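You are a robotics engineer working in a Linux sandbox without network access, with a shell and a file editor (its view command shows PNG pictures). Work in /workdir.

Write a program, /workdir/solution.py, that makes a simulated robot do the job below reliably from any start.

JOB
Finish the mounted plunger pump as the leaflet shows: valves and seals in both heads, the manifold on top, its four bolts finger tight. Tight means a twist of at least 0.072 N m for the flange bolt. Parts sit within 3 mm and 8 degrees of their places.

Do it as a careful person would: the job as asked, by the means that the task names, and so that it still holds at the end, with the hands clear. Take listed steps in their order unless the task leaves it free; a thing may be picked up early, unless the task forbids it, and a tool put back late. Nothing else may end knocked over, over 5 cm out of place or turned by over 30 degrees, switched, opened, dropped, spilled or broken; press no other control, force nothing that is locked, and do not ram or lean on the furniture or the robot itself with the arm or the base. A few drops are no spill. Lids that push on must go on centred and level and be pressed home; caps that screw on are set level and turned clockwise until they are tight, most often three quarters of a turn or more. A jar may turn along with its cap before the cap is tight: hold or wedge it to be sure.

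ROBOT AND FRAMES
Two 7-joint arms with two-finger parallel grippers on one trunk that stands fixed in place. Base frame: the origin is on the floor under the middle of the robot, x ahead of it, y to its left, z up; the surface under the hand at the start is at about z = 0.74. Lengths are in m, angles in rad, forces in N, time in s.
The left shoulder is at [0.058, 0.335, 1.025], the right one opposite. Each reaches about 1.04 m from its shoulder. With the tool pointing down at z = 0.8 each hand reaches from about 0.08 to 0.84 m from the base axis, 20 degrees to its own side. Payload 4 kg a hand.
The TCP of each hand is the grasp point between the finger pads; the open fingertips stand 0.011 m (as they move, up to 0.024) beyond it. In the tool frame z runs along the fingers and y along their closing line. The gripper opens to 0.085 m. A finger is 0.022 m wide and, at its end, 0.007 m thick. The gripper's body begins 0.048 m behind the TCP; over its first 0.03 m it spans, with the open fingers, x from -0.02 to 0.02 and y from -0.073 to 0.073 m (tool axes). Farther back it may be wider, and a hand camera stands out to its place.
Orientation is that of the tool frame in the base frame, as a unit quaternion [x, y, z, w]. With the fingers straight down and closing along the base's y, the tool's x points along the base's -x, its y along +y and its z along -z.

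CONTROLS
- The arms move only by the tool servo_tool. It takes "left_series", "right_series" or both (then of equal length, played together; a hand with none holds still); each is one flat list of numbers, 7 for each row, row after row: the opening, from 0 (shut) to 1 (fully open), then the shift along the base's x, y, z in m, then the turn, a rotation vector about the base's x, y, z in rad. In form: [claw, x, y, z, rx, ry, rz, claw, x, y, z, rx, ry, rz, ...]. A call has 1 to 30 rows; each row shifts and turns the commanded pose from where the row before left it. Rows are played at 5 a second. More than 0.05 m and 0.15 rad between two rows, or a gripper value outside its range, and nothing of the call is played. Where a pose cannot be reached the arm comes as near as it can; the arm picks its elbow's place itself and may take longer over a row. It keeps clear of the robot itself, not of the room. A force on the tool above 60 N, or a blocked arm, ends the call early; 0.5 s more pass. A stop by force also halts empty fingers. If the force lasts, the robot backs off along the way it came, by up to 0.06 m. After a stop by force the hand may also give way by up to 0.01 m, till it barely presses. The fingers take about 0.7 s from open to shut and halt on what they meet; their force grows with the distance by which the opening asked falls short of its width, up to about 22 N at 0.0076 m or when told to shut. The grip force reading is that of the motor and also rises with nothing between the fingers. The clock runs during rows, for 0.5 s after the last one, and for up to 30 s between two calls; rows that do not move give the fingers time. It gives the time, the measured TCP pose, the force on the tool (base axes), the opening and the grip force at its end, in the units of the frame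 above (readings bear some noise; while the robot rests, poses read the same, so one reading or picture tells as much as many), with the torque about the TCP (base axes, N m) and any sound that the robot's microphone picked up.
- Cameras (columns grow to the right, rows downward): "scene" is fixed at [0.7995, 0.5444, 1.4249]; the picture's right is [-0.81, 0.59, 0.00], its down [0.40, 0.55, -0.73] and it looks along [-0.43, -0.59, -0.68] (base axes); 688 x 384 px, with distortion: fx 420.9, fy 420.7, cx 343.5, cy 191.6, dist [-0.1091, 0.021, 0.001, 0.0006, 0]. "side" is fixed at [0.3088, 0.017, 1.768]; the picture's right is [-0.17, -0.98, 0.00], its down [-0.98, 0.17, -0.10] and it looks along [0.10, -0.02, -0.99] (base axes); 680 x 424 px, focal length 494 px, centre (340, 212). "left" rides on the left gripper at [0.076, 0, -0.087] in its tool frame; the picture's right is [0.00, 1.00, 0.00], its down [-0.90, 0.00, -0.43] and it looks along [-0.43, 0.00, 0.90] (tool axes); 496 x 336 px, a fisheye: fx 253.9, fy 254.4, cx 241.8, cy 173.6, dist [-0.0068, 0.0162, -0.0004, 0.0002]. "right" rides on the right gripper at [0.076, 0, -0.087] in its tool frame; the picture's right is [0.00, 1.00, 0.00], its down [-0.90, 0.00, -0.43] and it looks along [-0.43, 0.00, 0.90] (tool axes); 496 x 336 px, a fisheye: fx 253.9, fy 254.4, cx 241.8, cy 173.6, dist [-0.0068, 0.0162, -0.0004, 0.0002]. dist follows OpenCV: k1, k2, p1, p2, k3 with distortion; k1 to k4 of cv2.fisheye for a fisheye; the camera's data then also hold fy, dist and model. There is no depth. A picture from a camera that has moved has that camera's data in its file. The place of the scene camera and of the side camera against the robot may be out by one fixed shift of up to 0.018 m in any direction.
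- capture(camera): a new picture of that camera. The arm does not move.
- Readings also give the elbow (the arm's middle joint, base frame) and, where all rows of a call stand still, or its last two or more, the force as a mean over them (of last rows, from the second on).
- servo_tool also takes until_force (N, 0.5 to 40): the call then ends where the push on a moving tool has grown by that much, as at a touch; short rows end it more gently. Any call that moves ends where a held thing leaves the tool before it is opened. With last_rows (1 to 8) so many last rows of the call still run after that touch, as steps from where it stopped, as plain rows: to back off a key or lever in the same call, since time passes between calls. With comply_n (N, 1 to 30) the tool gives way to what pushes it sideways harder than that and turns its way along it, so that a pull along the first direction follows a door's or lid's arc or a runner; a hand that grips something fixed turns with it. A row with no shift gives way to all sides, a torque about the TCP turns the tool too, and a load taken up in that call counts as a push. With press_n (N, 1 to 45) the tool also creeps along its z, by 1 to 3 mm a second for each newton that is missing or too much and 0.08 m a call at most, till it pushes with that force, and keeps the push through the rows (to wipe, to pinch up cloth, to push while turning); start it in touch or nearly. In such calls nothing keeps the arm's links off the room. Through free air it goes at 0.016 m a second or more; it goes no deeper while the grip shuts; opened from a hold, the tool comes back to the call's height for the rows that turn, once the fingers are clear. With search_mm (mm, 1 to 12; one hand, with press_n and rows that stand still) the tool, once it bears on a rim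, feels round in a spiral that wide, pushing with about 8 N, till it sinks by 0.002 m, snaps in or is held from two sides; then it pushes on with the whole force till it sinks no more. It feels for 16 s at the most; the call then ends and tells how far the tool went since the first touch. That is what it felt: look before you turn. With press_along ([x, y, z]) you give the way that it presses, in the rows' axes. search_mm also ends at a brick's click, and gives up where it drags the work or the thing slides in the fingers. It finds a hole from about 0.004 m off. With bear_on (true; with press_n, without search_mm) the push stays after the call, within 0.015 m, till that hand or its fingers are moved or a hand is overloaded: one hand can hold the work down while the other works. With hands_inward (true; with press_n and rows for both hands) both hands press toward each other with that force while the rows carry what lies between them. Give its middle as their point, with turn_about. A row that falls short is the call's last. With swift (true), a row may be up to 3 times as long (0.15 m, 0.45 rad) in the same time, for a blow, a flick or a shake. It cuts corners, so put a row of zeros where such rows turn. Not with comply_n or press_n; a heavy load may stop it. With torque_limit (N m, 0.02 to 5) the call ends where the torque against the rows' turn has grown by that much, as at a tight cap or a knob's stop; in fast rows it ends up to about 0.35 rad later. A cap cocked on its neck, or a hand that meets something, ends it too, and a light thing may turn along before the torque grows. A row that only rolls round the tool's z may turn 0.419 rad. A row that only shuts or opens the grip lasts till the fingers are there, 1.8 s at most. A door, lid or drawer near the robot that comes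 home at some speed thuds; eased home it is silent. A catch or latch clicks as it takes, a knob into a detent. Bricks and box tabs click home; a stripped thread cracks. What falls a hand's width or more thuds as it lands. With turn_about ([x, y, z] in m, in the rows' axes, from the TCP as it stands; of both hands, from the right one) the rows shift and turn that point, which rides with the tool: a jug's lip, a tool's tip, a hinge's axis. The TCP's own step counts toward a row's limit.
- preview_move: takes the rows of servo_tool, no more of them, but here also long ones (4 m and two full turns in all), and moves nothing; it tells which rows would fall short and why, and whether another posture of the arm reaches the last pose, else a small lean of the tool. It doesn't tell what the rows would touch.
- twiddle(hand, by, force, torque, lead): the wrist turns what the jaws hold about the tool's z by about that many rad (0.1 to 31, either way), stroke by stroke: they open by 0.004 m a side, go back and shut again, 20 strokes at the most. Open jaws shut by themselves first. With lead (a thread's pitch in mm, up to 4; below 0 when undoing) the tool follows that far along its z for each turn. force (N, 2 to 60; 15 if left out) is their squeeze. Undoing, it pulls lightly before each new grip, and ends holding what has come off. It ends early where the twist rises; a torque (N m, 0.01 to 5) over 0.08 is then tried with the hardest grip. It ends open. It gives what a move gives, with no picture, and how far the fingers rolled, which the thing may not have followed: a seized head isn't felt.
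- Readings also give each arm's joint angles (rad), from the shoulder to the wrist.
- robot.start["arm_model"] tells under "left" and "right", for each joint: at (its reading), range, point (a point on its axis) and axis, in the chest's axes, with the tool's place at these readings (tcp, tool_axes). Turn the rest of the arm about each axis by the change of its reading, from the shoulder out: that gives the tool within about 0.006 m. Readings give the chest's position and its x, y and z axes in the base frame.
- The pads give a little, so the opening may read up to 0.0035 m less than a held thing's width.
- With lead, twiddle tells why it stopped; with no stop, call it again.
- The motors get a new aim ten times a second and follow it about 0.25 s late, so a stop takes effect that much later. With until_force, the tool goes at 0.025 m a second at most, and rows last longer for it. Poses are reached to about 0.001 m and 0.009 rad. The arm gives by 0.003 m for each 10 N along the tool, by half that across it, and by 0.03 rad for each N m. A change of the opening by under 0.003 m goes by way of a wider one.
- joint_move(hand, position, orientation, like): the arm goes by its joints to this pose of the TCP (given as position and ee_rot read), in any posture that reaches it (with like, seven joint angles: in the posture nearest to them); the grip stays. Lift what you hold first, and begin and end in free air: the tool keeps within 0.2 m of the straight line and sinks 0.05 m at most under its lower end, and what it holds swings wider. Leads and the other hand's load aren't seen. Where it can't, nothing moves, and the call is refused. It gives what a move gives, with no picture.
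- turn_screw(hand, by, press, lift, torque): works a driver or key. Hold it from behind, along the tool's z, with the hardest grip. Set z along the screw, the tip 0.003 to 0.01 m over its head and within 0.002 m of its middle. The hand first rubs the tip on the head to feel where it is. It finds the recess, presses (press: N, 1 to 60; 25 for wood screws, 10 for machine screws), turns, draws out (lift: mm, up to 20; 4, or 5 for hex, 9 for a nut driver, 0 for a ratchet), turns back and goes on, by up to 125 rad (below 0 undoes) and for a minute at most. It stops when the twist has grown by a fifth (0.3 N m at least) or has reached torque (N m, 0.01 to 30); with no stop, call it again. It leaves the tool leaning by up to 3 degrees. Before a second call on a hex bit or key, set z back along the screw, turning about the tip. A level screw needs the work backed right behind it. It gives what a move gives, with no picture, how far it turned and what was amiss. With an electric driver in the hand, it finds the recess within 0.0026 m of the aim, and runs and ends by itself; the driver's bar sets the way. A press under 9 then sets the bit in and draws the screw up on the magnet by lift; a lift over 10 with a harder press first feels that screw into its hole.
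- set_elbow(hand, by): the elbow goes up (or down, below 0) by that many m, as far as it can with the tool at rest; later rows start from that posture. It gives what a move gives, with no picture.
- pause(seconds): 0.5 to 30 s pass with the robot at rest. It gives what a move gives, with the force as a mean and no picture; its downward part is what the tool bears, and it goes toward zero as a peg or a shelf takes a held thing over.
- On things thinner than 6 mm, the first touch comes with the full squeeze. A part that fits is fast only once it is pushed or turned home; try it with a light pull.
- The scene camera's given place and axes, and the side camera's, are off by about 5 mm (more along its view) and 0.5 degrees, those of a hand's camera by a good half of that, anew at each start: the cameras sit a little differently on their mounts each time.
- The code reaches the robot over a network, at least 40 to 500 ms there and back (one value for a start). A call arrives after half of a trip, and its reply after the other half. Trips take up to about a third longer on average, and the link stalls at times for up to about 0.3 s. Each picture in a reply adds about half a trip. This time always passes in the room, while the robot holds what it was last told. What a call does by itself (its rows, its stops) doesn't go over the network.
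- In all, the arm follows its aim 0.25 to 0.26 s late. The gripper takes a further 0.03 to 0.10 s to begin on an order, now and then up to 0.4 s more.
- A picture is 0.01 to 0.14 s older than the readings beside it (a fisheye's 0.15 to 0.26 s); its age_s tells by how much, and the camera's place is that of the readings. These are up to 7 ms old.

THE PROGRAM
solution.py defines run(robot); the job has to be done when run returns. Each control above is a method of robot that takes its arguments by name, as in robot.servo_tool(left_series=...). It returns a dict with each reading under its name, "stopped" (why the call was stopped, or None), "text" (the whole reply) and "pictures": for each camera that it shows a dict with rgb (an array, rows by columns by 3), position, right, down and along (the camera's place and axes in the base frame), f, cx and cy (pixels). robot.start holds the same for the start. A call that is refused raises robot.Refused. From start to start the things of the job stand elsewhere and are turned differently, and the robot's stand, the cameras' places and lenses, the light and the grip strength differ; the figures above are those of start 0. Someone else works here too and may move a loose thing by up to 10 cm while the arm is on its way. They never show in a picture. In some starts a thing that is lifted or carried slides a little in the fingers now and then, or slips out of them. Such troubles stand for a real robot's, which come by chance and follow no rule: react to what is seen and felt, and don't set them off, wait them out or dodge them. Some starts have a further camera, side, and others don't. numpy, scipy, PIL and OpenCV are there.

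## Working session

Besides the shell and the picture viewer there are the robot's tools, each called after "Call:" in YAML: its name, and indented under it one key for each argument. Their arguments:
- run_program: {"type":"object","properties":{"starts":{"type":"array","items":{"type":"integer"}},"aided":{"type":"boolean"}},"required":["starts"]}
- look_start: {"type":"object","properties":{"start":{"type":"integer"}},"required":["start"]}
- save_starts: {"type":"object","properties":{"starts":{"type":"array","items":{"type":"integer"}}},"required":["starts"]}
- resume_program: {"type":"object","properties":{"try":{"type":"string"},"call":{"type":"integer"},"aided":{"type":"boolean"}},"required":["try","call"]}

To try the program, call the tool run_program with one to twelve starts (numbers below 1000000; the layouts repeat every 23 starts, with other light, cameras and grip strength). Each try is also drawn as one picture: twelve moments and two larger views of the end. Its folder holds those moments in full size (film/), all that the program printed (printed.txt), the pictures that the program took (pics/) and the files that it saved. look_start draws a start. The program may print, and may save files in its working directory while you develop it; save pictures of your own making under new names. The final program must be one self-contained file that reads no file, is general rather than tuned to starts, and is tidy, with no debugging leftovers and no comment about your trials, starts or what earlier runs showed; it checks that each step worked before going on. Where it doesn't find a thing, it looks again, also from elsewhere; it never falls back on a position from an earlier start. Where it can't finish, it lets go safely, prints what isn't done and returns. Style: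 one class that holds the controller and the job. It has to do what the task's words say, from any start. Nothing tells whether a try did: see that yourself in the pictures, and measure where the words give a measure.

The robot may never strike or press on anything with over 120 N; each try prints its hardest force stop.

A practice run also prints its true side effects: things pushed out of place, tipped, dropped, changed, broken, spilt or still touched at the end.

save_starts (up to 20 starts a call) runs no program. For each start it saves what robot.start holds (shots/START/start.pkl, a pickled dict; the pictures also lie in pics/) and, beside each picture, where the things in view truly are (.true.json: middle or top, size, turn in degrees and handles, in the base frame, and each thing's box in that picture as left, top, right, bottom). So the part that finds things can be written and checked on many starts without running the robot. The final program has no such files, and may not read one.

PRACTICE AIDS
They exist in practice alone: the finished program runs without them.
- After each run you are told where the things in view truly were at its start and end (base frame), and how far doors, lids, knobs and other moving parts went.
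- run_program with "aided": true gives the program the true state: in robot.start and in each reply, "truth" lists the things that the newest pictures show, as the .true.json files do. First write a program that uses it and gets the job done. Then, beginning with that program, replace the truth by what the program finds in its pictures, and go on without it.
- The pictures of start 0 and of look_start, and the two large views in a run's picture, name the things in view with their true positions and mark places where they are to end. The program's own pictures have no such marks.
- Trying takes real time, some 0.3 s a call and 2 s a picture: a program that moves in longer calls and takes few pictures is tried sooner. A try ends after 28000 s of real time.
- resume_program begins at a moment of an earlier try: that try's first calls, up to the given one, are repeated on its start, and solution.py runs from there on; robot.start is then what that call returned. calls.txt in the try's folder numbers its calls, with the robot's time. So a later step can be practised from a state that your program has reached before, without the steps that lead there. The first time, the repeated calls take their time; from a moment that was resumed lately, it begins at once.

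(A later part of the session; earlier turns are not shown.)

Call:
run_program:
  starts: [438,448,454,451,437,439,440,441,442,443]

```text
start 438: the program ran to its end; ended at 1357 s after 557 calls; force stops 0; side effects: none; picture: runs/026_start438/film.png
truly, at the start (base frame, m): blue suction valve middle [0.773, 0.236, 0.75], turned -48.0 degrees; white delivery valve middle [0.787, 0.335, 0.75], turned 95.0 degrees; black port seal middle [0.592, 0.308, 0.753], turned -75.0 degrees; blue suction valve middle [0.409, 0.047, 0.75], turned -2.0 degrees; white delivery valve middle [0.563, -0.063, 0.75], turned -93.0 degrees; black port seal middle [0.58, 0.353, 0.753], turned -75.0 degrees; delivery manifold middle [0.488, -0.001, 0.764], turned -91.0 degrees; flange bolt middle [0.554, -0.187, 0.761], turned 48.0 degrees; flange bolt middle [0.417, -0.059, 0.761], turned -97.0 degrees; flange bolt middle [0.612, -0.181, 0.761], turned -111.0 degrees; flange bolt middle [0.571, -0.101, 0.761], turned -90.0 degrees; red valve dish middle [0.548, 0.32, 0.746], turned -75.0 degrees; drilled bolt block middle [0.605, -0.3, 0.754], turned -90.0 degrees
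truly, at the end (base frame, m): blue suction valve middle [0.675, 0.121, 0.803], turned -48.0 degrees; white delivery valve middle [0.675, -0.121, 0.822], turned 114.0 degrees; black port seal middle [0.676, -0.121, 0.823], turned -57.0 degrees; blue suction valve middle [0.675, -0.121, 0.803], turned 1.0 degrees; white delivery valve middle [0.675, 0.121, 0.822], turned -67.0 degrees; black port seal middle [0.675, 0.121, 0.823], turned -53.0 degrees; delivery manifold middle [0.676, -0.017, 0.845], turned -90.0 degrees; flange bolt middle [0.702, -0.121, 0.833], turned 24.0 degrees; flange bolt middle [0.648, -0.121, 0.833], turned -117.0 degrees; flange bolt middle [0.702, 0.121, 0.833], turned -115.0 degrees; flange bolt middle [0.648, 0.121, 0.833], turned -110.0 degrees; red valve dish middle [0.548, 0.32, 0.746], turned -75.0 degrees; drilled bolt block middle [0.605, -0.3, 0.754], turned -90.0 degrees
[ 1351.9] The pump is finished.

start 448: the program ran to its end; ended at 1310 s after 525 calls; force stops 0; side effects: none; picture: runs/026_start448/film.png
truly, at the start (base frame, m): blue suction valve middle [0.301, 0.281, 0.75], turned 38.0 degrees; white delivery valve middle [0.405, 0.249, 0.753], turned 46.0 degrees; black port seal middle [0.485, 0.167, 0.753], turned -90.0 degrees; blue suction valve middle [0.281, 0.055, 0.75], turned 92.0 degrees; white delivery valve middle [0.63, 0.285, 0.75], turned -9.0 degrees; black port seal middle [0.485, 0.213, 0.753], turned -90.0 degrees; delivery manifold middle [0.355, -0.104, 0.764], turned -92.0 degrees; flange bolt middle [0.353, -0.417, 0.761], turned 109.0 degrees; flange bolt middle [0.414, -0.305, 0.761], turned 160.0 degrees; flange bolt middle [0.576, -0.224, 0.761], turned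 93.0 degrees; flange bolt middle [0.463, -0.312, 0.761], turned 105.0 degrees; red valve dish middle [0.445, 0.19, 0.746], turned -90.0 degrees; drilled bolt block middle [0.455, -0.4, 0.754], turned -90.0 degrees; pump leaflet middle [0.753, -0.076, 0.873], turned -81.0 degrees
truly, at the end (base frame, m): blue suction valve middle [0.525, 0.021, 0.803], turned 37.0 degrees; white delivery valve middle [0.615, 0.231, 0.75], turned 88.0 degrees; black port seal middle [0.525, -0.222, 0.823], turned -83.0 degrees; blue suction valve middle [0.525, -0.221, 0.803], turned 90.0 degrees; white delivery valve middle [0.525, -0.221, 0.822], turned 18.0 degrees; black port seal middle [0.526, 0.02, 0.823], turned -76.0 degrees; delivery manifold middle [0.525, -0.118, 0.845], turned -90.0 degrees; flange bolt middle [0.498, -0.221, 0.833], turned 90.0 degrees; flange bolt middle [0.552, -0.221, 0.833], turned 126.0 degrees; flange bolt middle [0.498, 0.021, 0.833], turned 79.0 degrees; flange bolt middle [0.552, 0.021, 0.833], turned 80.0 degrees; drilled bolt block middle [0.455, -0.4, 0.754], turned -90.0 degrees; red valve dish middle [0.445, 0.191, 0.746], turned -90.0 degrees
[ 1303.4] The pump is finished.

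start 454: the program ran to its end; ended at 1132 s after 448 calls; force stops 0; side effects: none; picture: runs/026_start454/film.png
truly, at the start (base frame, m): blue suction valve middle [0.686, 0.252, 0.75], turned -103.0 degrees; white delivery valve middle [0.385, 0.399, 0.75], turned -83.0 degrees; black port seal middle [0.602, 0.364, 0.753], turned -81.0 degrees; blue suction valve middle [0.472, 0.503, 0.75], turned 1.0 degrees; white delivery valve middle [0.523, 0.438, 0.753], turned -123.0 degrees; black port seal middle [0.595, 0.41, 0.753], turned -81.0 degrees; delivery manifold middle [0.468, 0.095, 0.764], turned 119.0 degrees; flange bolt middle [0.463, -0.105, 0.761], turned 84.0 degrees; flange bolt middle [0.571, -0.115, 0.761], turned -95.0 degrees; flange bolt middle [0.679, 0.013, 0.761], turned -156.0 degrees; flange bolt middle [0.578, -0.318, 0.761], turned 60.0 degrees; red valve dish middle [0.559, 0.381, 0.746], turned -81.0 degrees; drilled bolt block middle [0.555, -0.2, 0.754], turned -90.0 degrees
truly, at the end (base frame, m): blue suction valve middle [0.625, 0.221, 0.803], turned -104.0 degrees; white delivery valve middle [0.625, -0.021, 0.822], turned -77.0 degrees; black port seal middle [0.625, 0.221, 0.823], turned -79.0 degrees; blue suction valve middle [0.625, -0.021, 0.803], turned 2.0 degrees; white delivery valve middle [0.625, 0.221, 0.822], turned -122.0 degrees; black port seal middle [0.625, -0.021, 0.823], turned -75.0 degrees; delivery manifold middle [0.625, 0.083, 0.845], turned -90.0 degrees; flange bolt middle [0.598, -0.021, 0.833], turned 60.0 degrees; flange bolt middle [0.652, 0.221, 0.833], turned -119.0 degrees; flange bolt middle [0.598, 0.221, 0.833], turned -170.0 degrees; flange bolt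 middle [0.652, -0.021, 0.833], turned 38.0 degrees; red valve dish middle [0.56, 0.379, 0.746], turned -81.0 degrees; drilled bolt block middle [0.555, -0.2, 0.754], turned -90.0 degrees
[ 1125.9] The pump is finished.

start 451: the program ran to its end; ended at 1248 s after 480 calls; force stops 0; side effects: none; picture: runs/026_start451/film.png
truly, at the start (base frame, m): blue suction valve middle [0.404, 0.152, 0.75], turned -95.0 degrees; white delivery valve middle [0.757, 0.313, 0.75], turned -154.0 degrees; black port seal middle [0.513, 0.341, 0.753], turned -104.0 degrees; blue suction valve middle [0.716, 0.21, 0.75], turned 106.0 degrees; white delivery valve middle [0.612, 0.251, 0.75], turned -33.0 degrees; black port seal middle [0.524, 0.386, 0.753], turned -104.0 degrees; delivery manifold middle [0.568, -0.086, 0.764], turned -171.0 degrees; flange bolt middle [0.476, -0.217, 0.761], turned -45.0 degrees; flange bolt middle [0.749, -0.207, 0.761], turned 17.0 degrees; flange bolt middle [0.456, -0.325, 0.761], turned -129.0 degrees; flange bolt middle [0.461, -0.277, 0.761], turned 4.0 degrees; drilled bolt block middle [0.555, -0.25, 0.754], turned -90.0 degrees; red valve dish middle [0.48, 0.373, 0.746], turned -104.0 degrees
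truly, at the end (base frame, m): blue suction valve middle [0.625, -0.071, 0.803], turned -99.0 degrees; white delivery valve middle [0.625, 0.171, 0.822], turned -129.0 degrees; black port seal middle [0.626, -0.071, 0.823], turned -90.0 degrees; blue suction valve middle [0.625, 0.171, 0.803], turned 102.0 degrees; white delivery valve middle [0.625, -0.071, 0.822], turned -6.0 degrees; black port seal middle [0.624, 0.171, 0.823], turned -92.0 degrees; delivery manifold middle [0.625, 0.033, 0.845], turned -90.0 degrees; flange bolt middle [0.598, -0.071, 0.833], turned -70.0 degrees; flange bolt middle [0.652, 0.171, 0.833], turned -11.0 degrees; flange bolt middle [0.652, -0.071, 0.833], turned -149.0 degrees; flange bolt middle [0.598, 0.171, 0.833], turned -13.0 degrees; red valve dish middle [0.48, 0.373, 0.746], turned -104.0 degrees; drilled bolt block middle [0.555, -0.25, 0.754], turned -90.0 degrees
[ 1242.5] The pump is finished.

start 437: the program ran to its end; ended at 923 s after 432 calls; force stops 0; side effects: none; picture: runs/026_start437/film.png
truly, at the start (base frame, m): blue suction valve middle [0.551, 0.252, 0.75], turned 137.0 degrees; white delivery valve middle [0.609, 0.136, 0.75], turned -57.0 degrees; black port seal middle [0.47, 0.291, 0.753], turned -95.0 degrees; blue suction valve middle [0.306, 0.046, 0.75], turned -126.0 degrees; white delivery valve middle [0.354, 0.091, 0.75], turned 103.0 degrees; black port seal middle [0.474, 0.337, 0.753], turned -95.0 degrees; delivery manifold middle [0.335, -0.169, 0.764], turned -95.0 degrees; flange bolt middle [0.527, -0.221, 0.761], turned 31.0 degrees; flange bolt middle [0.634, -0.093, 0.761], turned 6.0 degrees; flange bolt middle [0.655, -0.04, 0.761], turned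 166.0 degrees; flange bolt middle [0.49, -0.155, 0.761], turned -121.0 degrees; drilled bolt block middle [0.455, -0.25, 0.754], turned -90.0 degrees; pump leaflet middle [0.81, -0.043, 0.873], turned -91.0 degrees; red valve dish middle [0.432, 0.317, 0.746], turned -95.0 degrees
truly, at the end (base frame, m): blue suction valve middle [0.525, 0.171, 0.803], turned 130.0 degrees; white delivery valve middle [0.525, 0.171, 0.822], turned -61.0 degrees; black port seal middle [0.525, -0.07, 0.823], turned -100.0 degrees; blue suction valve middle [0.525, -0.071, 0.803], turned -129.0 degrees; white delivery valve middle [0.525, -0.071, 0.822], turned 103.0 degrees; black port seal middle [0.525, 0.172, 0.823], turned -96.0 degrees; delivery manifold middle [0.525, 0.033, 0.845], turned -90.0 degrees; flange bolt middle [0.552, -0.071, 0.833], turned -34.0 degrees; flange bolt middle [0.552, 0.171, 0.833], turned -58.0 degrees; flange bolt middle [0.498, -0.071, 0.833], turned 151.0 degrees; flange bolt middle [0.498, 0.171, 0.833], turned -147.0 degrees; red valve dish middle [0.432, 0.317, 0.746], turned -95.0 degrees; drilled bolt block middle [0.455, -0.25, 0.754], turned -90.0 degrees
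[  918.3] The pump is finished.

start 439: the program ran to its end; ended at 1198 s after 453 calls; force stops 0; side effects: none; picture: runs/026_start439/film.png
truly, at the start (base frame, m): blue suction valve middle [0.628, 0.112, 0.75], turned -169.0 degrees; white delivery valve middle [0.508, 0.217, 0.75], turned -25.0 degrees; black port seal middle [0.672, 0.246, 0.753], turned -101.0 degrees; blue suction valve middle [0.525, 0.015, 0.75], turned 45.0 degrees; white delivery valve middle [0.551, 0.083, 0.75], turned -24.0 degrees; black port seal middle [0.68, 0.291, 0.753], turned -101.0 degrees; delivery manifold middle [0.408, -0.111, 0.764], turned 80.0 degrees; flange bolt middle [0.724, -0.328, 0.761], turned 110.0 degrees; flange bolt middle [0.593, -0.234, 0.761], turned 152.0 degrees; flange bolt middle [0.627, -0.234, 0.761], turned -97.0 degrees; flange bolt middle [0.411, -0.321, 0.761], turned 61.0 degrees; red valve dish middle [0.637, 0.276, 0.746], turned -101.0 degrees; drilled bolt block middle [0.555, -0.35, 0.754], turned -90.0 degrees
truly, at the end (base frame, m): blue suction valve middle [0.625, 0.071, 0.803], turned -164.0 degrees; white delivery valve middle [0.625, 0.071, 0.822], turned -15.0 degrees; black port seal middle [0.624, -0.172, 0.823], turned -91.0 degrees; blue suction valve middle [0.625, -0.171, 0.803], turned 46.0 degrees; white delivery valve middle [0.625, -0.171, 0.822], turned -11.0 degrees; delivery manifold middle [0.625, -0.068, 0.845], turned -90.0 degrees; flange bolt middle [0.652, 0.071, 0.833], turned 64.0 degrees; flange bolt middle [0.598, 0.071, 0.833], turned 130.0 degrees; flange bolt middle [0.598, -0.171, 0.833], turned -120.0 degrees; flange bolt middle [0.652, -0.171, 0.833],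 turned 39.0 degrees; drilled bolt block middle [0.556, -0.349, 0.754], turned -90.0 degrees; red valve dish middle [0.637, 0.276, 0.746], turned -101.0 degrees
[ 1191.3] The pump is finished.

start 440: the program ran to its end; ended at 1094 s after 465 calls; force stops 0; side effects: none; picture: runs/026_start440/film.png
truly, at the start (base frame, m): blue suction valve middle [0.273, 0.634, 0.75], turned -33.0 degrees; white delivery valve middle [0.266, 0.559, 0.75], turned -122.0 degrees; black port seal middle [0.486, 0.632, 0.753], turned -87.0 degrees; blue suction valve middle [0.519, 0.525, 0.75], turned 0.0 degrees; white delivery valve middle [0.616, 0.597, 0.75], turned 105.0 degrees; black port seal middle [0.484, 0.678, 0.753], turned -87.0 degrees; delivery manifold middle [0.343, 0.33, 0.764], turned -103.0 degrees; flange bolt middle [0.371, 0.019, 0.761], turned -166.0 degrees; flange bolt middle [0.602, 0.041, 0.761], turned -55.0 degrees; flange bolt middle [0.566, 0.136, 0.761], turned 158.0 degrees; flange bolt middle [0.467, 0.215, 0.761], turned 124.0 degrees; drilled bolt block middle [0.455, 0.05, 0.754], turned -90.0 degrees; red valve dish middle [0.446, 0.653, 0.746], turned -87.0 degrees
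truly, at the end (base frame, m): blue suction valve middle [0.525, 0.229, 0.803], turned -25.0 degrees; white delivery valve middle [0.525, 0.471, 0.822], turned -120.0 degrees; black port seal middle [0.525, 0.229, 0.823], turned -98.0 degrees; blue suction valve middle [0.525, 0.471, 0.803], turned -5.0 degrees; white delivery valve middle [0.525, 0.229, 0.822], turned 105.0 degrees; black port seal middle [0.525, 0.471, 0.823], turned -83.0 degrees; delivery manifold middle [0.525, 0.333, 0.845], turned -90.0 degrees; flange bolt middle [0.552, 0.471, 0.833], turned 174.0 degrees; flange bolt middle [0.552, 0.229, 0.833], turned -78.0 degrees; flange bolt middle [0.498, 0.229, 0.833], turned 143.0 degrees; flange bolt middle [0.498, 0.471, 0.833], turned 95.0 degrees; red valve dish middle [0.446, 0.652, 0.746], turned -88.0 degrees
[ 1089.5] The pump is finished.

start 441: the program ran to its end; ended at 1031 s after 427 calls; force stops 0; side effects: none; picture: runs/026_start441/film.png
truly, at the start (base frame, m): blue suction valve middle [0.448, 0.048, 0.75], turned 103.0 degrees; white delivery valve middle [0.476, -0.012, 0.75], turned 33.0 degrees; black port seal middle [0.463, 0.178, 0.753], turned -104.0 degrees; blue suction valve middle [0.54, 0.063, 0.75], turned 115.0 degrees; white delivery valve middle [0.492, 0.046, 0.75], turned -138.0 degrees; black port seal middle [0.474, 0.222, 0.753], turned -104.0 degrees; delivery manifold middle [0.366, -0.093, 0.764], turned -92.0 degrees; flange bolt middle [0.434, -0.26, 0.761], turned -22.0 degrees; flange bolt middle [0.669, -0.239, 0.761], turned 27.0 degrees; flange bolt middle [0.438, -0.125, 0.761], turned 51.0 degrees; flange bolt middle [0.633, -0.256, 0.761], turned -70.0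 degrees; drilled bolt block middle [0.505, -0.4, 0.754], turned -90.0 degrees; red valve dish middle [0.43, 0.21, 0.746], turned -104.0 degrees; pump leaflet middle [0.786, 0.034, 0.873], turned -85.0 degrees
truly, at the end (base frame, m): blue suction valve middle [0.575, -0.221, 0.803], turned 100.0 degrees; white delivery valve middle [0.575, 0.021, 0.822], turned 33.0 degrees; black port seal middle [0.576, -0.221, 0.823], turned -111.0 degrees; blue suction valve middle [0.575, 0.021, 0.803], turned 106.0 degrees; white delivery valve middle [0.575, -0.221, 0.822], turned -124.0 degrees; black port seal middle [0.576, 0.021, 0.823], turned -105.0 degrees; delivery manifold middle [0.576, -0.117, 0.845], turned -90.0 degrees; flange bolt middle [0.602, -0.221, 0.833], turned -36.0 degrees; flange bolt middle [0.548, -0.221, 0.833], turned 2.0 degrees; flange bolt middle [0.548, 0.021, 0.833], turned 42.0 degrees; flange bolt middle [0.602, 0.021, 0.833], turned -117.0 degrees; drilled bolt block middle [0.505, -0.4, 0.754], turned -90.0 degrees; red valve dish middle [0.43, 0.21, 0.746], turned -104.0 degrees
[ 1024.8] The pump is finished.

start 442: the program ran to its end; ended at 1077 s after 428 calls; force stops 0; side effects: none; picture: runs/026_start442/film.png
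truly, at the start (base frame, m): blue suction valve middle [0.408, 0.131, 0.75], turned -76.0 degrees; white delivery valve middle [0.547, 0.23, 0.75], turned -83.0 degrees; black port seal middle [0.485, 0.267, 0.753], turned -90.0 degrees; blue suction valve middle [0.415, 0.165, 0.75], turned 96.0 degrees; white delivery valve middle [0.514, 0.172, 0.75], turned 115.0 degrees; black port seal middle [0.485, 0.313, 0.753], turned -90.0 degrees; delivery manifold middle [0.299, 0.066, 0.764], turned -88.0 degrees; flange bolt middle [0.337, -0.194, 0.761], turned -11.0 degrees; flange bolt middle [0.445, -0.154, 0.761], turned 57.0 degrees; flange bolt middle [0.574, -0.197, 0.761], turned -133.0 degrees; flange bolt middle [0.308, -0.423, 0.761], turned -63.0 degrees; drilled bolt block middle [0.455, -0.3, 0.754], turned -90.0 degrees; red valve dish middle [0.445, 0.29, 0.746], turned -90.0 degrees; pump leaflet middle [0.75, 0.118, 0.873], turned -110.0 degrees
truly, at the end (base frame, m): blue suction valve middle [0.525, -0.121, 0.803], turned -67.0 degrees; white delivery valve middle [0.525, -0.121, 0.822], turned -88.0 degrees; black port seal middle [0.524, -0.121, 0.823], turned -96.0 degrees; blue suction valve middle [0.525, 0.121, 0.803], turned 97.0 degrees; white delivery valve middle [0.525, 0.121, 0.822], turned 116.0 degrees; black port seal middle [0.525, 0.121, 0.823], turned -90.0 degrees; delivery manifold middle [0.525, -0.017, 0.845], turned -90.0 degrees; flange bolt middle [0.552, 0.121, 0.833], turned -33.0 degrees; flange bolt middle [0.498, -0.121, 0.833], turned 35.0 degrees; flange bolt middle [0.498, 0.121, 0.833], turned -162.0 degrees; flange bolt middle [0.552, -0.121, 0.833], turned -84.0 degrees; drilled bolt block middle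 [0.455, -0.3, 0.754], turned -90.0 degrees; red valve dish middle [0.445, 0.29, 0.746], turned -90.0 degrees
[ 1071.5] The pump is finished.

start 443: the program ran to its end; ended at 1055 s after 451 calls; force stops 0; side effects: none; picture: runs/026_start443/film.png
truly, at the start (base frame, m): blue suction valve middle [0.353, 0.007, 0.75], turned -153.0 degrees; white delivery valve middle [0.371, 0.277, 0.75], turned 138.0 degrees; black port seal middle [0.58, 0.246, 0.753], turned -99.0 degrees; blue suction valve middle [0.539, 0.148, 0.75], turned -162.0 degrees; white delivery valve middle [0.591, 0.436, 0.75], turned -74.0 degrees; black port seal middle [0.587, 0.292, 0.753], turned -99.0 degrees; delivery manifold middle [0.417, -0.018, 0.764], turned -90.0 degrees; flange bolt middle [0.481, -0.131, 0.761], turned 0.0 degrees; flange bolt middle [0.613, -0.239, 0.761], turned -127.0 degrees; flange bolt middle [0.488, -0.033, 0.761], turned -49.0 degrees; flange bolt middle [0.524, -0.173, 0.761], turned 52.0 degrees; drilled bolt block middle [0.579, -0.297, 0.754], turned -74.0 degrees; red valve dish middle [0.544, 0.275, 0.746], turned -99.0 degrees; pump leaflet middle [0.811, 0.023, 0.873], turned -97.0 degrees
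truly, at the end (base frame, m): blue suction valve middle [0.625, -0.121, 0.803], turned -162.0 degrees; white delivery valve middle [0.625, 0.121, 0.822], turned 138.0 degrees; black port seal middle [0.625, -0.121, 0.823], turned -80.0 degrees; blue suction valve middle [0.625, 0.121, 0.803], turned -155.0 degrees; black port seal middle [0.625, 0.121, 0.823], turned -94.0 degrees; delivery manifold middle [0.625, -0.018, 0.845], turned -90.0 degrees; flange bolt middle [0.598, -0.121, 0.833], turned -6.0 degrees; flange bolt middle [0.598, 0.121, 0.833], turned -80.0 degrees; flange bolt middle [0.652, -0.121, 0.833], turned 35.0 degrees; red valve dish middle [0.544, 0.275, 0.746], turned -99.0 degrees; drilled bolt block middle [0.579, -0.298, 0.754], turned -74.0 degrees
[ 1049.4] The pump is finished.
```

```bash
cd /workdir; grep -v "#stroke" runs/026_start448/out.txt | cut -c1-260 | head -70; for r in runs/026_*; do echo $r; grep -E "Trouble|Trying" $r/out.txt; done
```

```text
[   36.7] #pump [ 0.529  -0.093   0.821  -0.0175] 0.68
[   36.7] #leaflet [ 0.658  -0.084   0.74    0.1571] 0.88
[   85.1] #pump [ 0.5251 -0.0988  0.821  -0.0009] [array([-0. ,  1. , -3.7, -1.9, -2.1, -0.2]), array([-4.4, -2.9, -0.6,  0.5, -7.5, -3.8])] [81 94 78 86 92 94 93 73 85 92]
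[   85.1] # block [ 0.4541 -0.3988  0.768   0.    ] 0.86
[   85.1] # dish [0.4466 0.1892 0.753  0.    ] 0.74
[   85.1] #manifold [ 0.3551 -0.0853  0.764  -0.0524] 0.63
[   85.1] #parts blue [0.3  0.28] 0.82 blue [0.281 0.056] 0.72 white [0.404 0.25 ] 0.88 white [0.629 0.285] 0.87 seal [0.485 0.168] 0.73 seal [0.485 0.213] 0.71 bolt [ 0.413 -0.304] 0.78 bolt [ 0.463 -0.311] 0.77 bolt [ 0.351 -0.416] 0.75 bolt [ 0.576 -0.222] 
[   85.1] #parts blue [0.3  0.28] 0.82 blue [0.281 0.056] 0.72 white [0.404 0.25 ] 0.88 white [0.629 0.285] 0.87 seal [0.485 0.168] 0.73 seal [0.485 0.213] 0.71 bolt [ 0.413 -0.304] 0.78 bolt [ 0.463 -0.311] 0.77 bolt [ 0.351 -0.416] 0.75 bolt [ 0.576 -0.222] 
[  118.5] #located blue (array([0.2805, 0.0558, 0.7599, 0.    ]), array([-0.2, -0.1, -1.1]), 'blue')
[  118.5] #plan blue 0.08 [ 0.281  0.056  0.75  -1.745  0.   ] right t0.000 t1.571 o0.000 d0.010 w0.015 s0.000 o0.029 c0.000
[  128.7] #at pick [-0.8  0.4  0.3 -2.4  2.8] 0.0149
[  136.3] #insert [ 0.3 -0.4 -0.1 -1.6  3.1]
[  142.4] #touch -0.2
[  145.0] #blue 1.0
[  153.8] #located blue (array([ 0.3009,  0.2813,  0.7599, -0.    ]), array([ 1.1,  1. , -1.1]), 'blue')
[  153.8] #plan blue 0.85 [0.301 0.281 0.75  1.833 0.14 ] left t0.140 t1.571 o0.000 d0.010 w0.015 s0.000 o0.029 c0.698
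[  164.8] #at pick [ 0.1  0.8  0.7  5.7 -2.3] 0.0147
[  170.5] #insert [-0.3  0.4  0.2  1.4  0.8]
[  177.5] #touch 0.1
[  180.1] #blue 1.0
[  187.0] #located white (array([ 0.6303,  0.2854,  0.7593, -0.    ]), array([ 1.6,  0.3, -0.7]), 'white')
[  187.0] #plan white 0.8 [ 0.63   0.285  0.75   1.92  -0.14 ] left t-0.140 t1.571 o0.000 d0.009 w0.017 s0.000 o0.031 c0.698
[  197.1] #at pick [-0.1 -0.6 -1.1  0.4 -4.7] 0.017
[  205.1] #insert [-0.3 -0.4 -0.8 -2.3 -0.4]
[  216.6] #touch -0.2
[  225.4] #located white (array([ 4.053e-01,  2.498e-01,  7.634e-01, -1.000e-04]), array([ 1. , -0.5,  3.4]), 'white')
[  225.4] #plan white 0.08 [0.405 0.25  0.754 2.094 0.   ] left t0.000 t1.571 o0.000 d0.009 w0.017 s0.000 o0.031 c0.000
[  234.9] #at pick [-0.5 -0.7  0.6 -1.7 -6.9] 0.0168
[  240.5] #insert [-0.6 -0.6  0.6  0.8 -1. ]
[  246.6] #touch -0.2
[  265.8] #located seal (array([ 0.4844,  0.1685,  0.7555, -0.    ]), array([-0.2,  1. , -0.5]), 'seal')
[  265.8] #plan seal 1.39 [ 0.484  0.169  0.75  -0.96   0.   ] right t0.000 t1.571 o0.000 d0.005 w0.025 s0.000 o0.039 c0.000
[  276.0] #at pick [ 1.6  0.3 -0.4 -2.2 -3.6] 0.0249
[  282.6] #insert [ 0.1 -0.   5.1  5.3 -1.7]
[  289.5] #search [-1.  -1.6 -0.1  5.3 -5.5] ): it sank and bears again, or is held from two sides; the com
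[  296.8] #touch -0.2
[  303.4] #touch -0.2
[  316.3] #located seal (array([ 0.4851,  0.2151,  0.7555, -0.    ]), array([ 0.4,  1.9, -0.5]), 'seal')
[  316.3] #plan seal 1.1 [0.485 0.215 0.75  0.611 0.   ] left t0.000 t1.571 o0.000 d0.005 w0.025 s0.000 o0.039 c0.000
[  326.1] #at pick [ 0.7  0.5  0.1  2.9 -1.2] 0.025
[  331.9] #insert [ 0.8 -0.9  5.2  5.1 -5.1]
[  349.9] #search [ 0.   0.7 -0.8  0.6 -4.8] 
[  358.5] #touch 5.3
[  365.1] #touch -0.0
[  365.1] Trying again: the port seal sits badly.
[  365.1] #plan askew_seal 1.8 [0.525 0.022 0.825 1.57  0.   ] left t0.000 t1.571 o0.000 d0.006 w0.025 s0.000 o0.039 c1.500
[  379.6] #at pick [ 0.5 -0.7  1.5 -6.2 -8.5] 0.0165
[  392.5] #located askew seal None
[  394.8] #located askew seal None
[  400.0] #located askew seal None
[  400.0] Trouble: the askew port seal is not where it was.
[  434.2] # block [ 0.4541 -0.3988  0.768   0.    ] 0.84
[  434.2] # dish [0.4481 0.1922 0.753  0.    ] 0.75
[  434.2] #manifold [ 0.3551 -0.0868  0.764  -0.0524] 0.56
[  434.2] #parts bolt [ 0.413 -0.304] 0.79 bolt [ 0.463 -0.31 ] 0.76 bolt [ 0.351 -0.416] 0.75 bolt [ 0.576 -0.222] 0.70
[  434.2] #parts bolt [ 0.413 -0.304] 0.79 bolt [ 0.463 -0.31 ] 0.76 bolt [ 0.351 -0.416] 0.75 bolt [ 0.576 -0.222] 0.70
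[  465.5] # block [ 0.4541 -0.3988  0.768   0.    ] 0.87
[  465.5] # dish [0.4481 0.1922 0.753  0.    ] 0.75
[  465.5] #manifold [ 0.3551 -0.0868  0.764  -0.0524] 0.56
[  465.5] #parts bolt [ 0.413 -0.304] 0.77 bolt [ 0.463 -0.31 ] 0.74 bolt [ 0.576 -0.222] 0.72 bolt [ 0.351 -0.417] 0.71
[  465.5] #parts bolt [ 0.413 -0.304] 0.77 bolt [ 0.463 -0.31 ] 0.74 bolt [ 0.576 -0.222] 0.72 bolt [ 0.351 -0.417] 0.71
[  522.4] # block [ 0.4541 -0.3988  0.768   0.    ] 0.88
[  522.4] # dish [0.4481 0.1922 0.753  0.    ] 0.76
[  522.4] #manifold [ 0.3551 -0.0868  0.764  -0.0524] 0.6
[  522.4] #parts bolt [ 0.414 -0.304] 0.78 bolt [ 0.462 -0.31 ] 0.76 bolt [ 0.576 -0.222] 0.75 bolt [ 0.353 -0.417] 0.73
[  522.4] #parts bolt [ 0.414 -0.304] 0.78 bolt [ 0.462 -0.31 ] 0.76 bolt [ 0.576 -0.222] 0.75 bolt [ 0.353 -0.417] 0.73
[  558.6] #touch -0.3
[  565.3] #touch 0.0
[  577.8] #located manifold (array([ 0.3555, -0.0853,  0.7639, -0.0404]), array([ 0.5,  1.6, -0.1]), 'manifold')
[  577.8] #room inf 1.8 [] True
runs/026_start437
runs/026_start438
[  495.9] Trying again: the manifold sits badly.
[  565.0] Trouble: the manifold does not go in.
runs/026_start439
runs/026_start440
[  363.1] Trouble: a move ended early (stopped in row 7 (left hand): the held thing left the tool; the commanded pose is now the measured one).
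runs/026_start441
runs/026_start442
runs/026_start443
runs/026_start448
[  365.1] Trying again: the port seal sits badly.
[  400.0] Trouble: the askew port seal is not where it was.
runs/026_start451
[  479.0] Trying again: the manifold sits badly.
runs/026_start454
```

View /workdir/runs/026_start448/film.png

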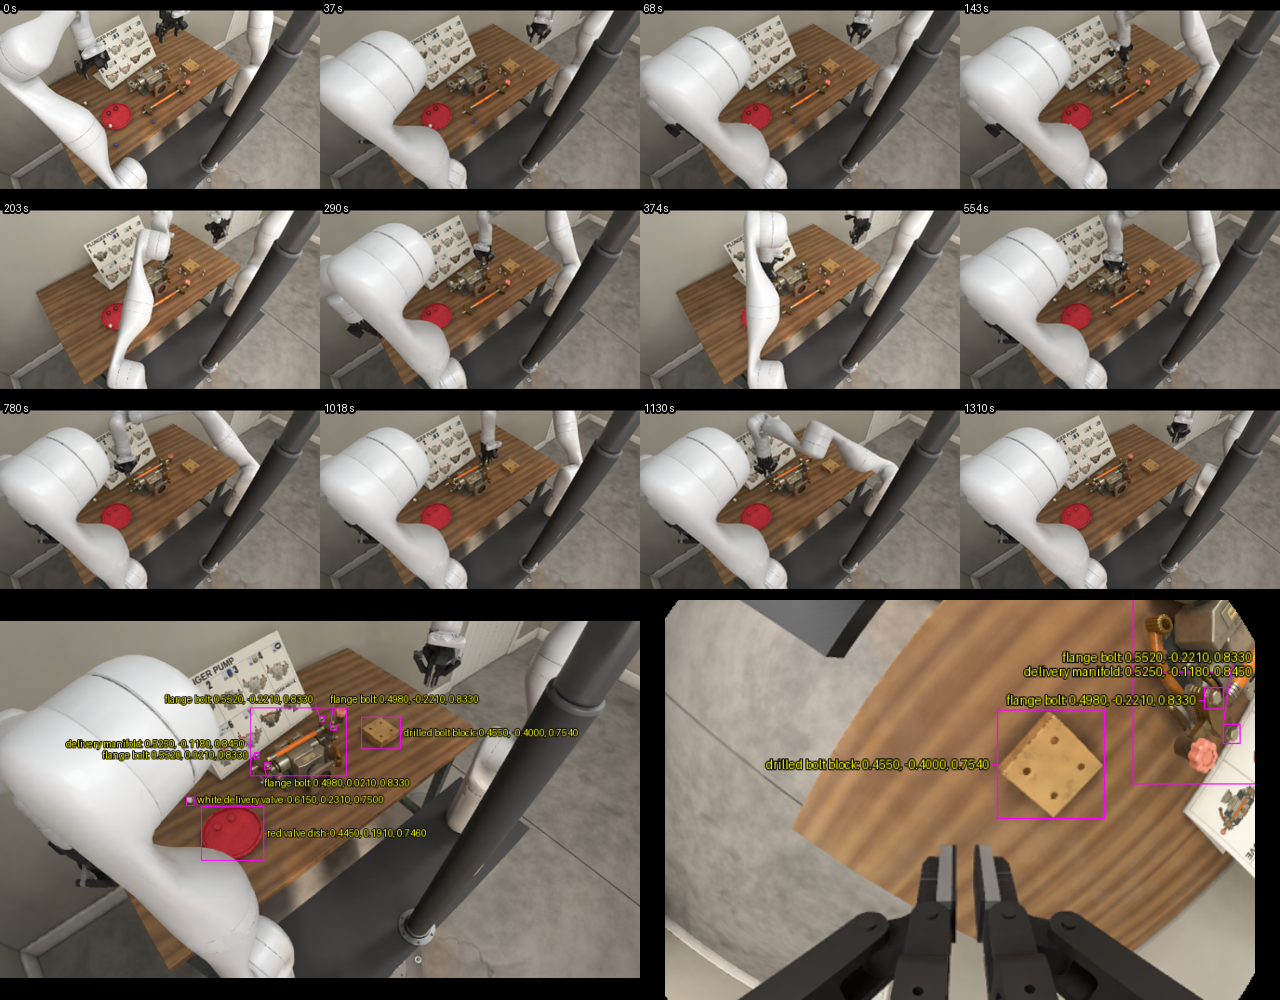

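```bash
cd /workdir && cat lv.py t45.py | head -50; for s in 438 451; do grep -A22 -m1 "#located manifold" runs/026_start$s/out.txt | cut -c1-220; grep -B3 -A28 "manifold does not go in" runs/026_start$s/out.txt | cut -c1-200| grep -v "#parts\|# "; echo; done; ls runs/026_start448/pics | head -3
```

```text
import sys,dev,numpy as np
from scipy.spatial.transform import Rotation
np.set_printoptions(precision=1,suppress=True,linewidth=250)
def tip(r,h):
    A=Rotation.from_quat(r[h+'_ee_rot']).as_matrix();return np.array(r[h+'_position'])+.024*A[:,2],np.degrees([np.arctan2(-A[0,1],A[1,1]),np.arctan2(-A[2,0],-A[2,2])])
def view(run,t0,t1,name=None):
    L=dev.spylog(run);t=0;last=None
    for e in L:
        r=e['reply'] or {};t=r.get('time_s',t);a=e['args']
        h=a.get('camera') or a.get('hand') or ('left' if 'left_series' in a else 'right')
        if 'time_s' in r: last=r
        if not t0<=t<=t1: continue
        p,o=tip(last,h);s=f"{e['n']} {t:.1f} {e.get('who','')[:26]} {h[0]}"
        if e['name']!='capture':
            s+=f" n{len(a.get(h+'_series',[]))//7} {p*1000} {o} w{r[h+'_grip_width']*1000:.1f} g{r[h+'_grasp_force']:.0f} F{np.array(r[h+'_wrist_force'])} T{np.array(r[h+'_wrist_torque'])*100} {(r['stopped'] or '')[8:62]}"
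            s+=''.join(' |'+l for l in r['text'].split('\n') if 'sound' in l or 'heard' in l)
        T=[x for x in r.get('truth') or [] if (name in x['name'] if name else x['size'][0]<.03)]
        if T:
            x=min(T,key=lambda x:np.linalg.norm(np.array(x['centre'])-p));s+=f" || {x['name'][:5]} {(np.array(x['centre'])*1000).round().astype(int)} y{x['yaw']:.0f} t{x['tilt']}"
        print(s)
if __name__=='__main__': view(sys.argv[1],float(sys.argv[2]),float(sys.argv[3]),*sys.argv[4:])
import dev,cv2,numpy as np,core
from core import *
def caps(run,t0,t1):
    t=0;out=[]
    for e in dev.spylog(run):
        t=(e['reply'] or {}).get('time_s',t);e['t']=t
        if 'file' in e and t0<t<t1: out.append(e)
    return out
if __name__=='__main__':
  ims=[]
  for e in caps('025_start422',160,375):
    p=dev.pic(e);v=make_view(p,e['args']['camera'],.03);P=np.array([.582,.145,.755]);u=project(v,P);d=v.eye-P
    if 20<u[0]<476 and 20<u[1]<316 and np.linalg.norm(d)<.42:
        im=cv2.getRectSubPix(np.ascontiguousarray(p['rgb'][...,::-1]),(60,60),tuple(map(float,u)));im=cv2.resize(im,None,fx=2,fy=2,interpolation=cv2.INTER_CUBIC)
        cv2.putText(im,f"{e['t']:.0f} el{np.degrees(np.arcsin(d[2]/np.linalg.norm(d))):.0f}",(2,12),0,.45,(0,255,0));ims.append(im)
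  while len(ims)%8: ims.append(0*ims[0])
  cv2.imwrite('/tmp/a.png',np.vstack([np.hstack(ims[i:i+8]) for i in range(0,len(ims),8)]))
[  257.4] #located manifold (array([ 0.4881,  0.0152,  0.764 , -0.0099]), array([ 1.5,  0.9, -0. ]), 'manifold')
[  257.4] #plan manifold 5.62 [ 0.488 -0.031  0.75  -1.581 -0.384] right t-0.384 t-1.571 o0.046 d0.014 w0.015 s0.000 o0.029 c2.400
[  270.4] #at pick [-0.4 -1.6  0.2 -1.8  2.5] 0.0147
[  299.1] #located white (array([ 0.5622, -0.0633,  0.7592, -0.    ]), array([-0. ,  0.1,  0. ]), 'white')
[  299.1] #plan white 12.21 [ 0.56  -0.065  0.751  3.752 -1.047] left t-1.047 t0.000 o0.003 d0.008 w0.017 s0.000 o0.021 c5.986
[  318.5] #at pick [-0.6  1.6 -1.5 -1.1 -0.1] 0.0167
[  321.1] #slid [-0.03276608 -0.02294306  0.        ] [ 5.30247654e-01 -8.62723719e-02  7.59222568e-01 -2.67307965e-05]
[  327.6] #located white (array([ 0.53  , -0.0851,  0.7595, -0.    ]), array([-0.2,  1.2,  0.3]), 'white')
[  327.6] #plan white 0.39 [ 0.53  -0.085  0.75   3.578  0.   ] left t0.000 t1.571 o0.000 d0.009 w0.017 s0.000 o0.031 c0.000
[  336.2] #at pick [ 0.1 -0.5 -0.5 -7.   0.9] 0.0169
[  342.7] #insert [-0.1 -0.6  7.   1.2  3.9]
[  346.1] #search [-0.1 -0.2  0.5  1.2  0.3] : it sank and bears again, or is held from two sides; the comm
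[  352.1] #touch -0.3
[  363.6] #located seal (array([0.5918, 0.3077, 0.755 , 0.0085]), array([-0.4,  1.2, -1. ]), 'seal')
[  363.6] #plan seal 3.15 [ 0.592  0.308  0.751  2.539 -0.262] left t-0.262 t1.571 o0.000 d0.004 w0.025 s0.000 o0.039 c1.759
[  374.1] #at pick [ 0.2  0.2 -0.  -1.3  4.3] 0.0243
[  380.6] #insert [-0.3  0.5 -0.9  2.6 -3.4]
[  392.4] #touch -0.1
[  398.4] #touch -0.0
[  410.4] #located seal (array([ 0.5801,  0.352 ,  0.7505, -0.    ]), array([-0.1,  1.1, -5.5]), 'seal')
[  410.4] #plan seal 1.39 [0.58  0.352 0.745 3.84  0.   ] left t0.000 t1.571 o0.000 d0.005 w0.025 s0.000 o0.039 c0.000
[  418.5] #at pick [ 1.7  0.4  0.4 -0.2  0.7] 0.0247
[  423.7] #insert [0.3 0.5 0.3 4.7 3.3]
[  544.3] #search [ -0.6  -1.4   9.1 -19.6  -2. ] ): it sank and bears again, or is held from two sides; the com
[  547.6] #insert [ 0.9 -3.1 17.3  1.5  0.9]
[  565.0] #search [ 2.  -2.1 16.   1.6 -0.5] 
[  565.0] Trouble: the manifold does not go in.
[  596.3] #manifold [ 0.6216 -0.2121  0.764  -0.1222] 0.16
[  622.3] #manifold [ 0.6216 -0.2121  0.764  -0.1222] 0.16
[  662.1] #manifold [ 0.6246 -0.2106  0.764  -0.1396] 0.15
[  700.7] #touch -0.9
[  717.3] #touch -0.7
[  721.5] #seated [ 0.4 -0.5  0.1  7.5]
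[  733.5] #located bolt (array([ 0.5534, -0.1882,  0.7819,  0.2733]), array([-0.3, -0.4, -1.1]), 'bolt')
[  733.5] #plan bolt 0.69 [ 0.553 -0.188  0.771 -1.298  0.   ] right t0.000 t1.571 o0.000 d0.011 w0.013 s0.000 o0.027 c0.000
[  747.1] #at pick [-0.1 -0.9 -0.5  3.3 -0.4] 0.0134
[  754.1] #insert [-1.   0.4 -0.7  5.4  2.3]
[  759.7] #touch -0.0
[  767.7] #located bolt (array([ 0.4162, -0.0596,  0.7824,  0.9305]), array([-0.8, -0.2, -0.6]), 'bolt')
[  767.7] #plan bolt 0.08 [ 0.416 -0.06   0.771 -1.687  0.   ] right t0.000 t1.571 o0.000 d0.011 w0.013 s0.000 o0.027 c0.000
[  779.5] #at pick [-0.6  0.7  1.  -2.2 -7.1] 0.0132
[  785.2] #insert [-1.1  0.1 -0.2 -1.   1.8]
[  790.6] #touch 0.0

[  377.1] #located manifold (array([ 0.586 , -0.0832,  0.7639, -1.4139]), array([ 1.5,  0.7, -0.1]), 'manifold')
[  377.1] #room inf 2.3 [] True
[  398.8] #located manifold (array([ 0.5859, -0.0831,  0.7639, -1.4148]), array([-0.1,  0.1, -0.1]), 'manifold')
[  398.8] #plan manifold 2.16 [ 0.529 -0.092  0.75   0.156  0.   ] right t0.000 t1.571 o-0.058 d0.014 w0.015 s0.000 o0.029 c0.400
[  412.6] #at pick [-0.  -0.6 -0.1  2.1 -4. ] 0.0149
[  417.0] #slid [-0.02052121 -0.05638156  0.        ] [ 0.56429579 -0.13862643  0.76389565 -1.4147928 ]
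[  430.1] #located manifold (array([ 0.5642, -0.1398,  0.7638, -1.412 ]), array([-0.1, -1.2, -0.1]), 'manifold')
[  430.1] #plan manifold 0.25 [ 0.527 -0.146  0.75  -2.983  0.   ] right t0.000 t-1.571 o0.038 d0.014 w0.015 s0.000 o0.029 c0.000
[  439.6] #at pick [-0.1  0.2 -0.4 -0.7 -2.3] 0.0149
[  447.9] #insert [ 1.   0.6  1.8 -3.3 -7.1]
[  455.4] #touch -0.4
[  473.9] #touch 4.5
[  479.0] #seated [ 1.1 -0.4  2.3 -3.4]
[  479.0] Trying again: the manifold sits badly.
[  486.3] #located manifold (array([ 0.6271,  0.0489,  0.8494, -0.003 ]), array([ 0.6, -0.2, -0.1]), 'manifold')
[  486.3] #plan manifold 0.26 [0.627 0.011 0.835 1.568 0.   ] left t0.000 t1.571 o-0.038 d0.014 w0.015 s0.000 o0.029 c0.000
[  495.9] #at pick [-0.4 -0.2  0.1  1.6  4.2] 0.0149
[  500.3] #insert [ 0.1 -0.   3.9 -3.3 -1.4]
[  514.0] #search [ 0.1  0.3  2.1 30.7  2.9] : it sank and bears again, or is held from two sides; the comm
[  526.8] #touch -0.7
[  545.4] #touch -0.8
[  550.5] #seated [ 0.2  0.1 -0.3 15.4]
[  560.7] #located bolt (array([ 0.4557, -0.3259,  0.7827,  0.3428]), array([ 0.2, -1. , -0.3]), 'bolt')

000_left.json
000_left.png
000_right.json
```

```bash
cd /workdir && python3 lv.py 026_start448 326 382 | cut -c1-330
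```

```text
145 326.1 still<set_opening<pick<car l n1 [485.8 215.6 750.1] [35.2 -0.1] w25.0 g25 F[-0.6  0.3  0.3] T[0. 3. 0.] 
146 329.9 move<glide<travel<lower<in l n14 [525.7  23.1 843.7] [39.6  0.1] w25.0 g25 F[-0.3  0.5 -0.1] T[1. 4. 3.] 
147 331.9 move<feel<lower<insert<car l n6 [526.6  21.9 827.2] [40.2 -0.3] w25.0 g25 F[-0.1  0.4  0.6] T[3. 0. 1.] in row 6 (left hand): the force on the tool changed by
148 349.9 still<insert<carry<fetch<f l n3 [525.9  23.5 821.2] [40.  -0.3] w25.0 g25 F[-1.  -4.6  5.2] T[-4.  6.  3.] 
149 352.0 still<set_opening<release< l n1 [525.8  23.2 821.2] [40.  -0.4] w30.8 g0 F[-0.1 -0.1 -0.1] T[-2.  4.  1.] 
150 353.8 move<glide<hover<touch<ins l n3 [526.3  29.2 841.2] [40.5 -0.6] w30.8 g0 F[-0.4 -0.1 -0.5] T[-2.  0. -1.] 
151 356.8 move<glide<travel<hover<to l n11 [526.4  24.8 842.1] [-0.   0.2] w21.8 g0 F[ 0.  -0.2  0.1] T[-2.  1.  3.] 
152 358.5 move<feel<touch<inspect_pa l n6 [527.1  25.  830.9] [-0.   0.2] w21.8 g0 F[0.5 0.7 0.4] T[-2. -3. -3.] in row 5 (left hand): the force on the tool changed by
153 363.0 move<glide<travel<hover<to l n17 [524.6  22.9 844.1] [89.7 -0.1] w22.0 g0 F[0.  0.3 0.3] T[ 0.  1. -2.] 
154 365.1 move<feel<touch<inspect_pa l n6 [525.1  24.  825.9] [90.2 -0. ] w22.0 g0 F[-0.4  0.2  1.6] T[-3.  2. -1.] in row 6 (left hand): the force on the tool changed by
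155 374.3 move<glide<hover<pick<carr l n3 [525.   23.6 844.2] [90.2 -0.2] w22.0 g0 F[ 0.6 -0.3  0.9] T[-3. -2.  1.] 
156 375.8 move<glide<travel<hover<pi l n3 [525.4  21.8 843.8] [90.2  0.2] w38.9 g0 F[ 1.2 -0.6  0.5] T[ 0. -2. -2.] 
157 375.8 capture<pick<carry<put_awa l
158 378.2 move<feel<pick<carry<put_a l n5 [525.4  21.8 824.8] [89.6 -0.1] w38.9 g0 F[0.3 0.  0.1] T[ 3. -1.  2.] 
159 379.6 still<set_opening<pick<car l n1 [525.7  21.5 826.8] [89.6 -0.5] w16.5 g25 F[-0.3 -0.5  2. ] T[-3.  3. -2.] 
```

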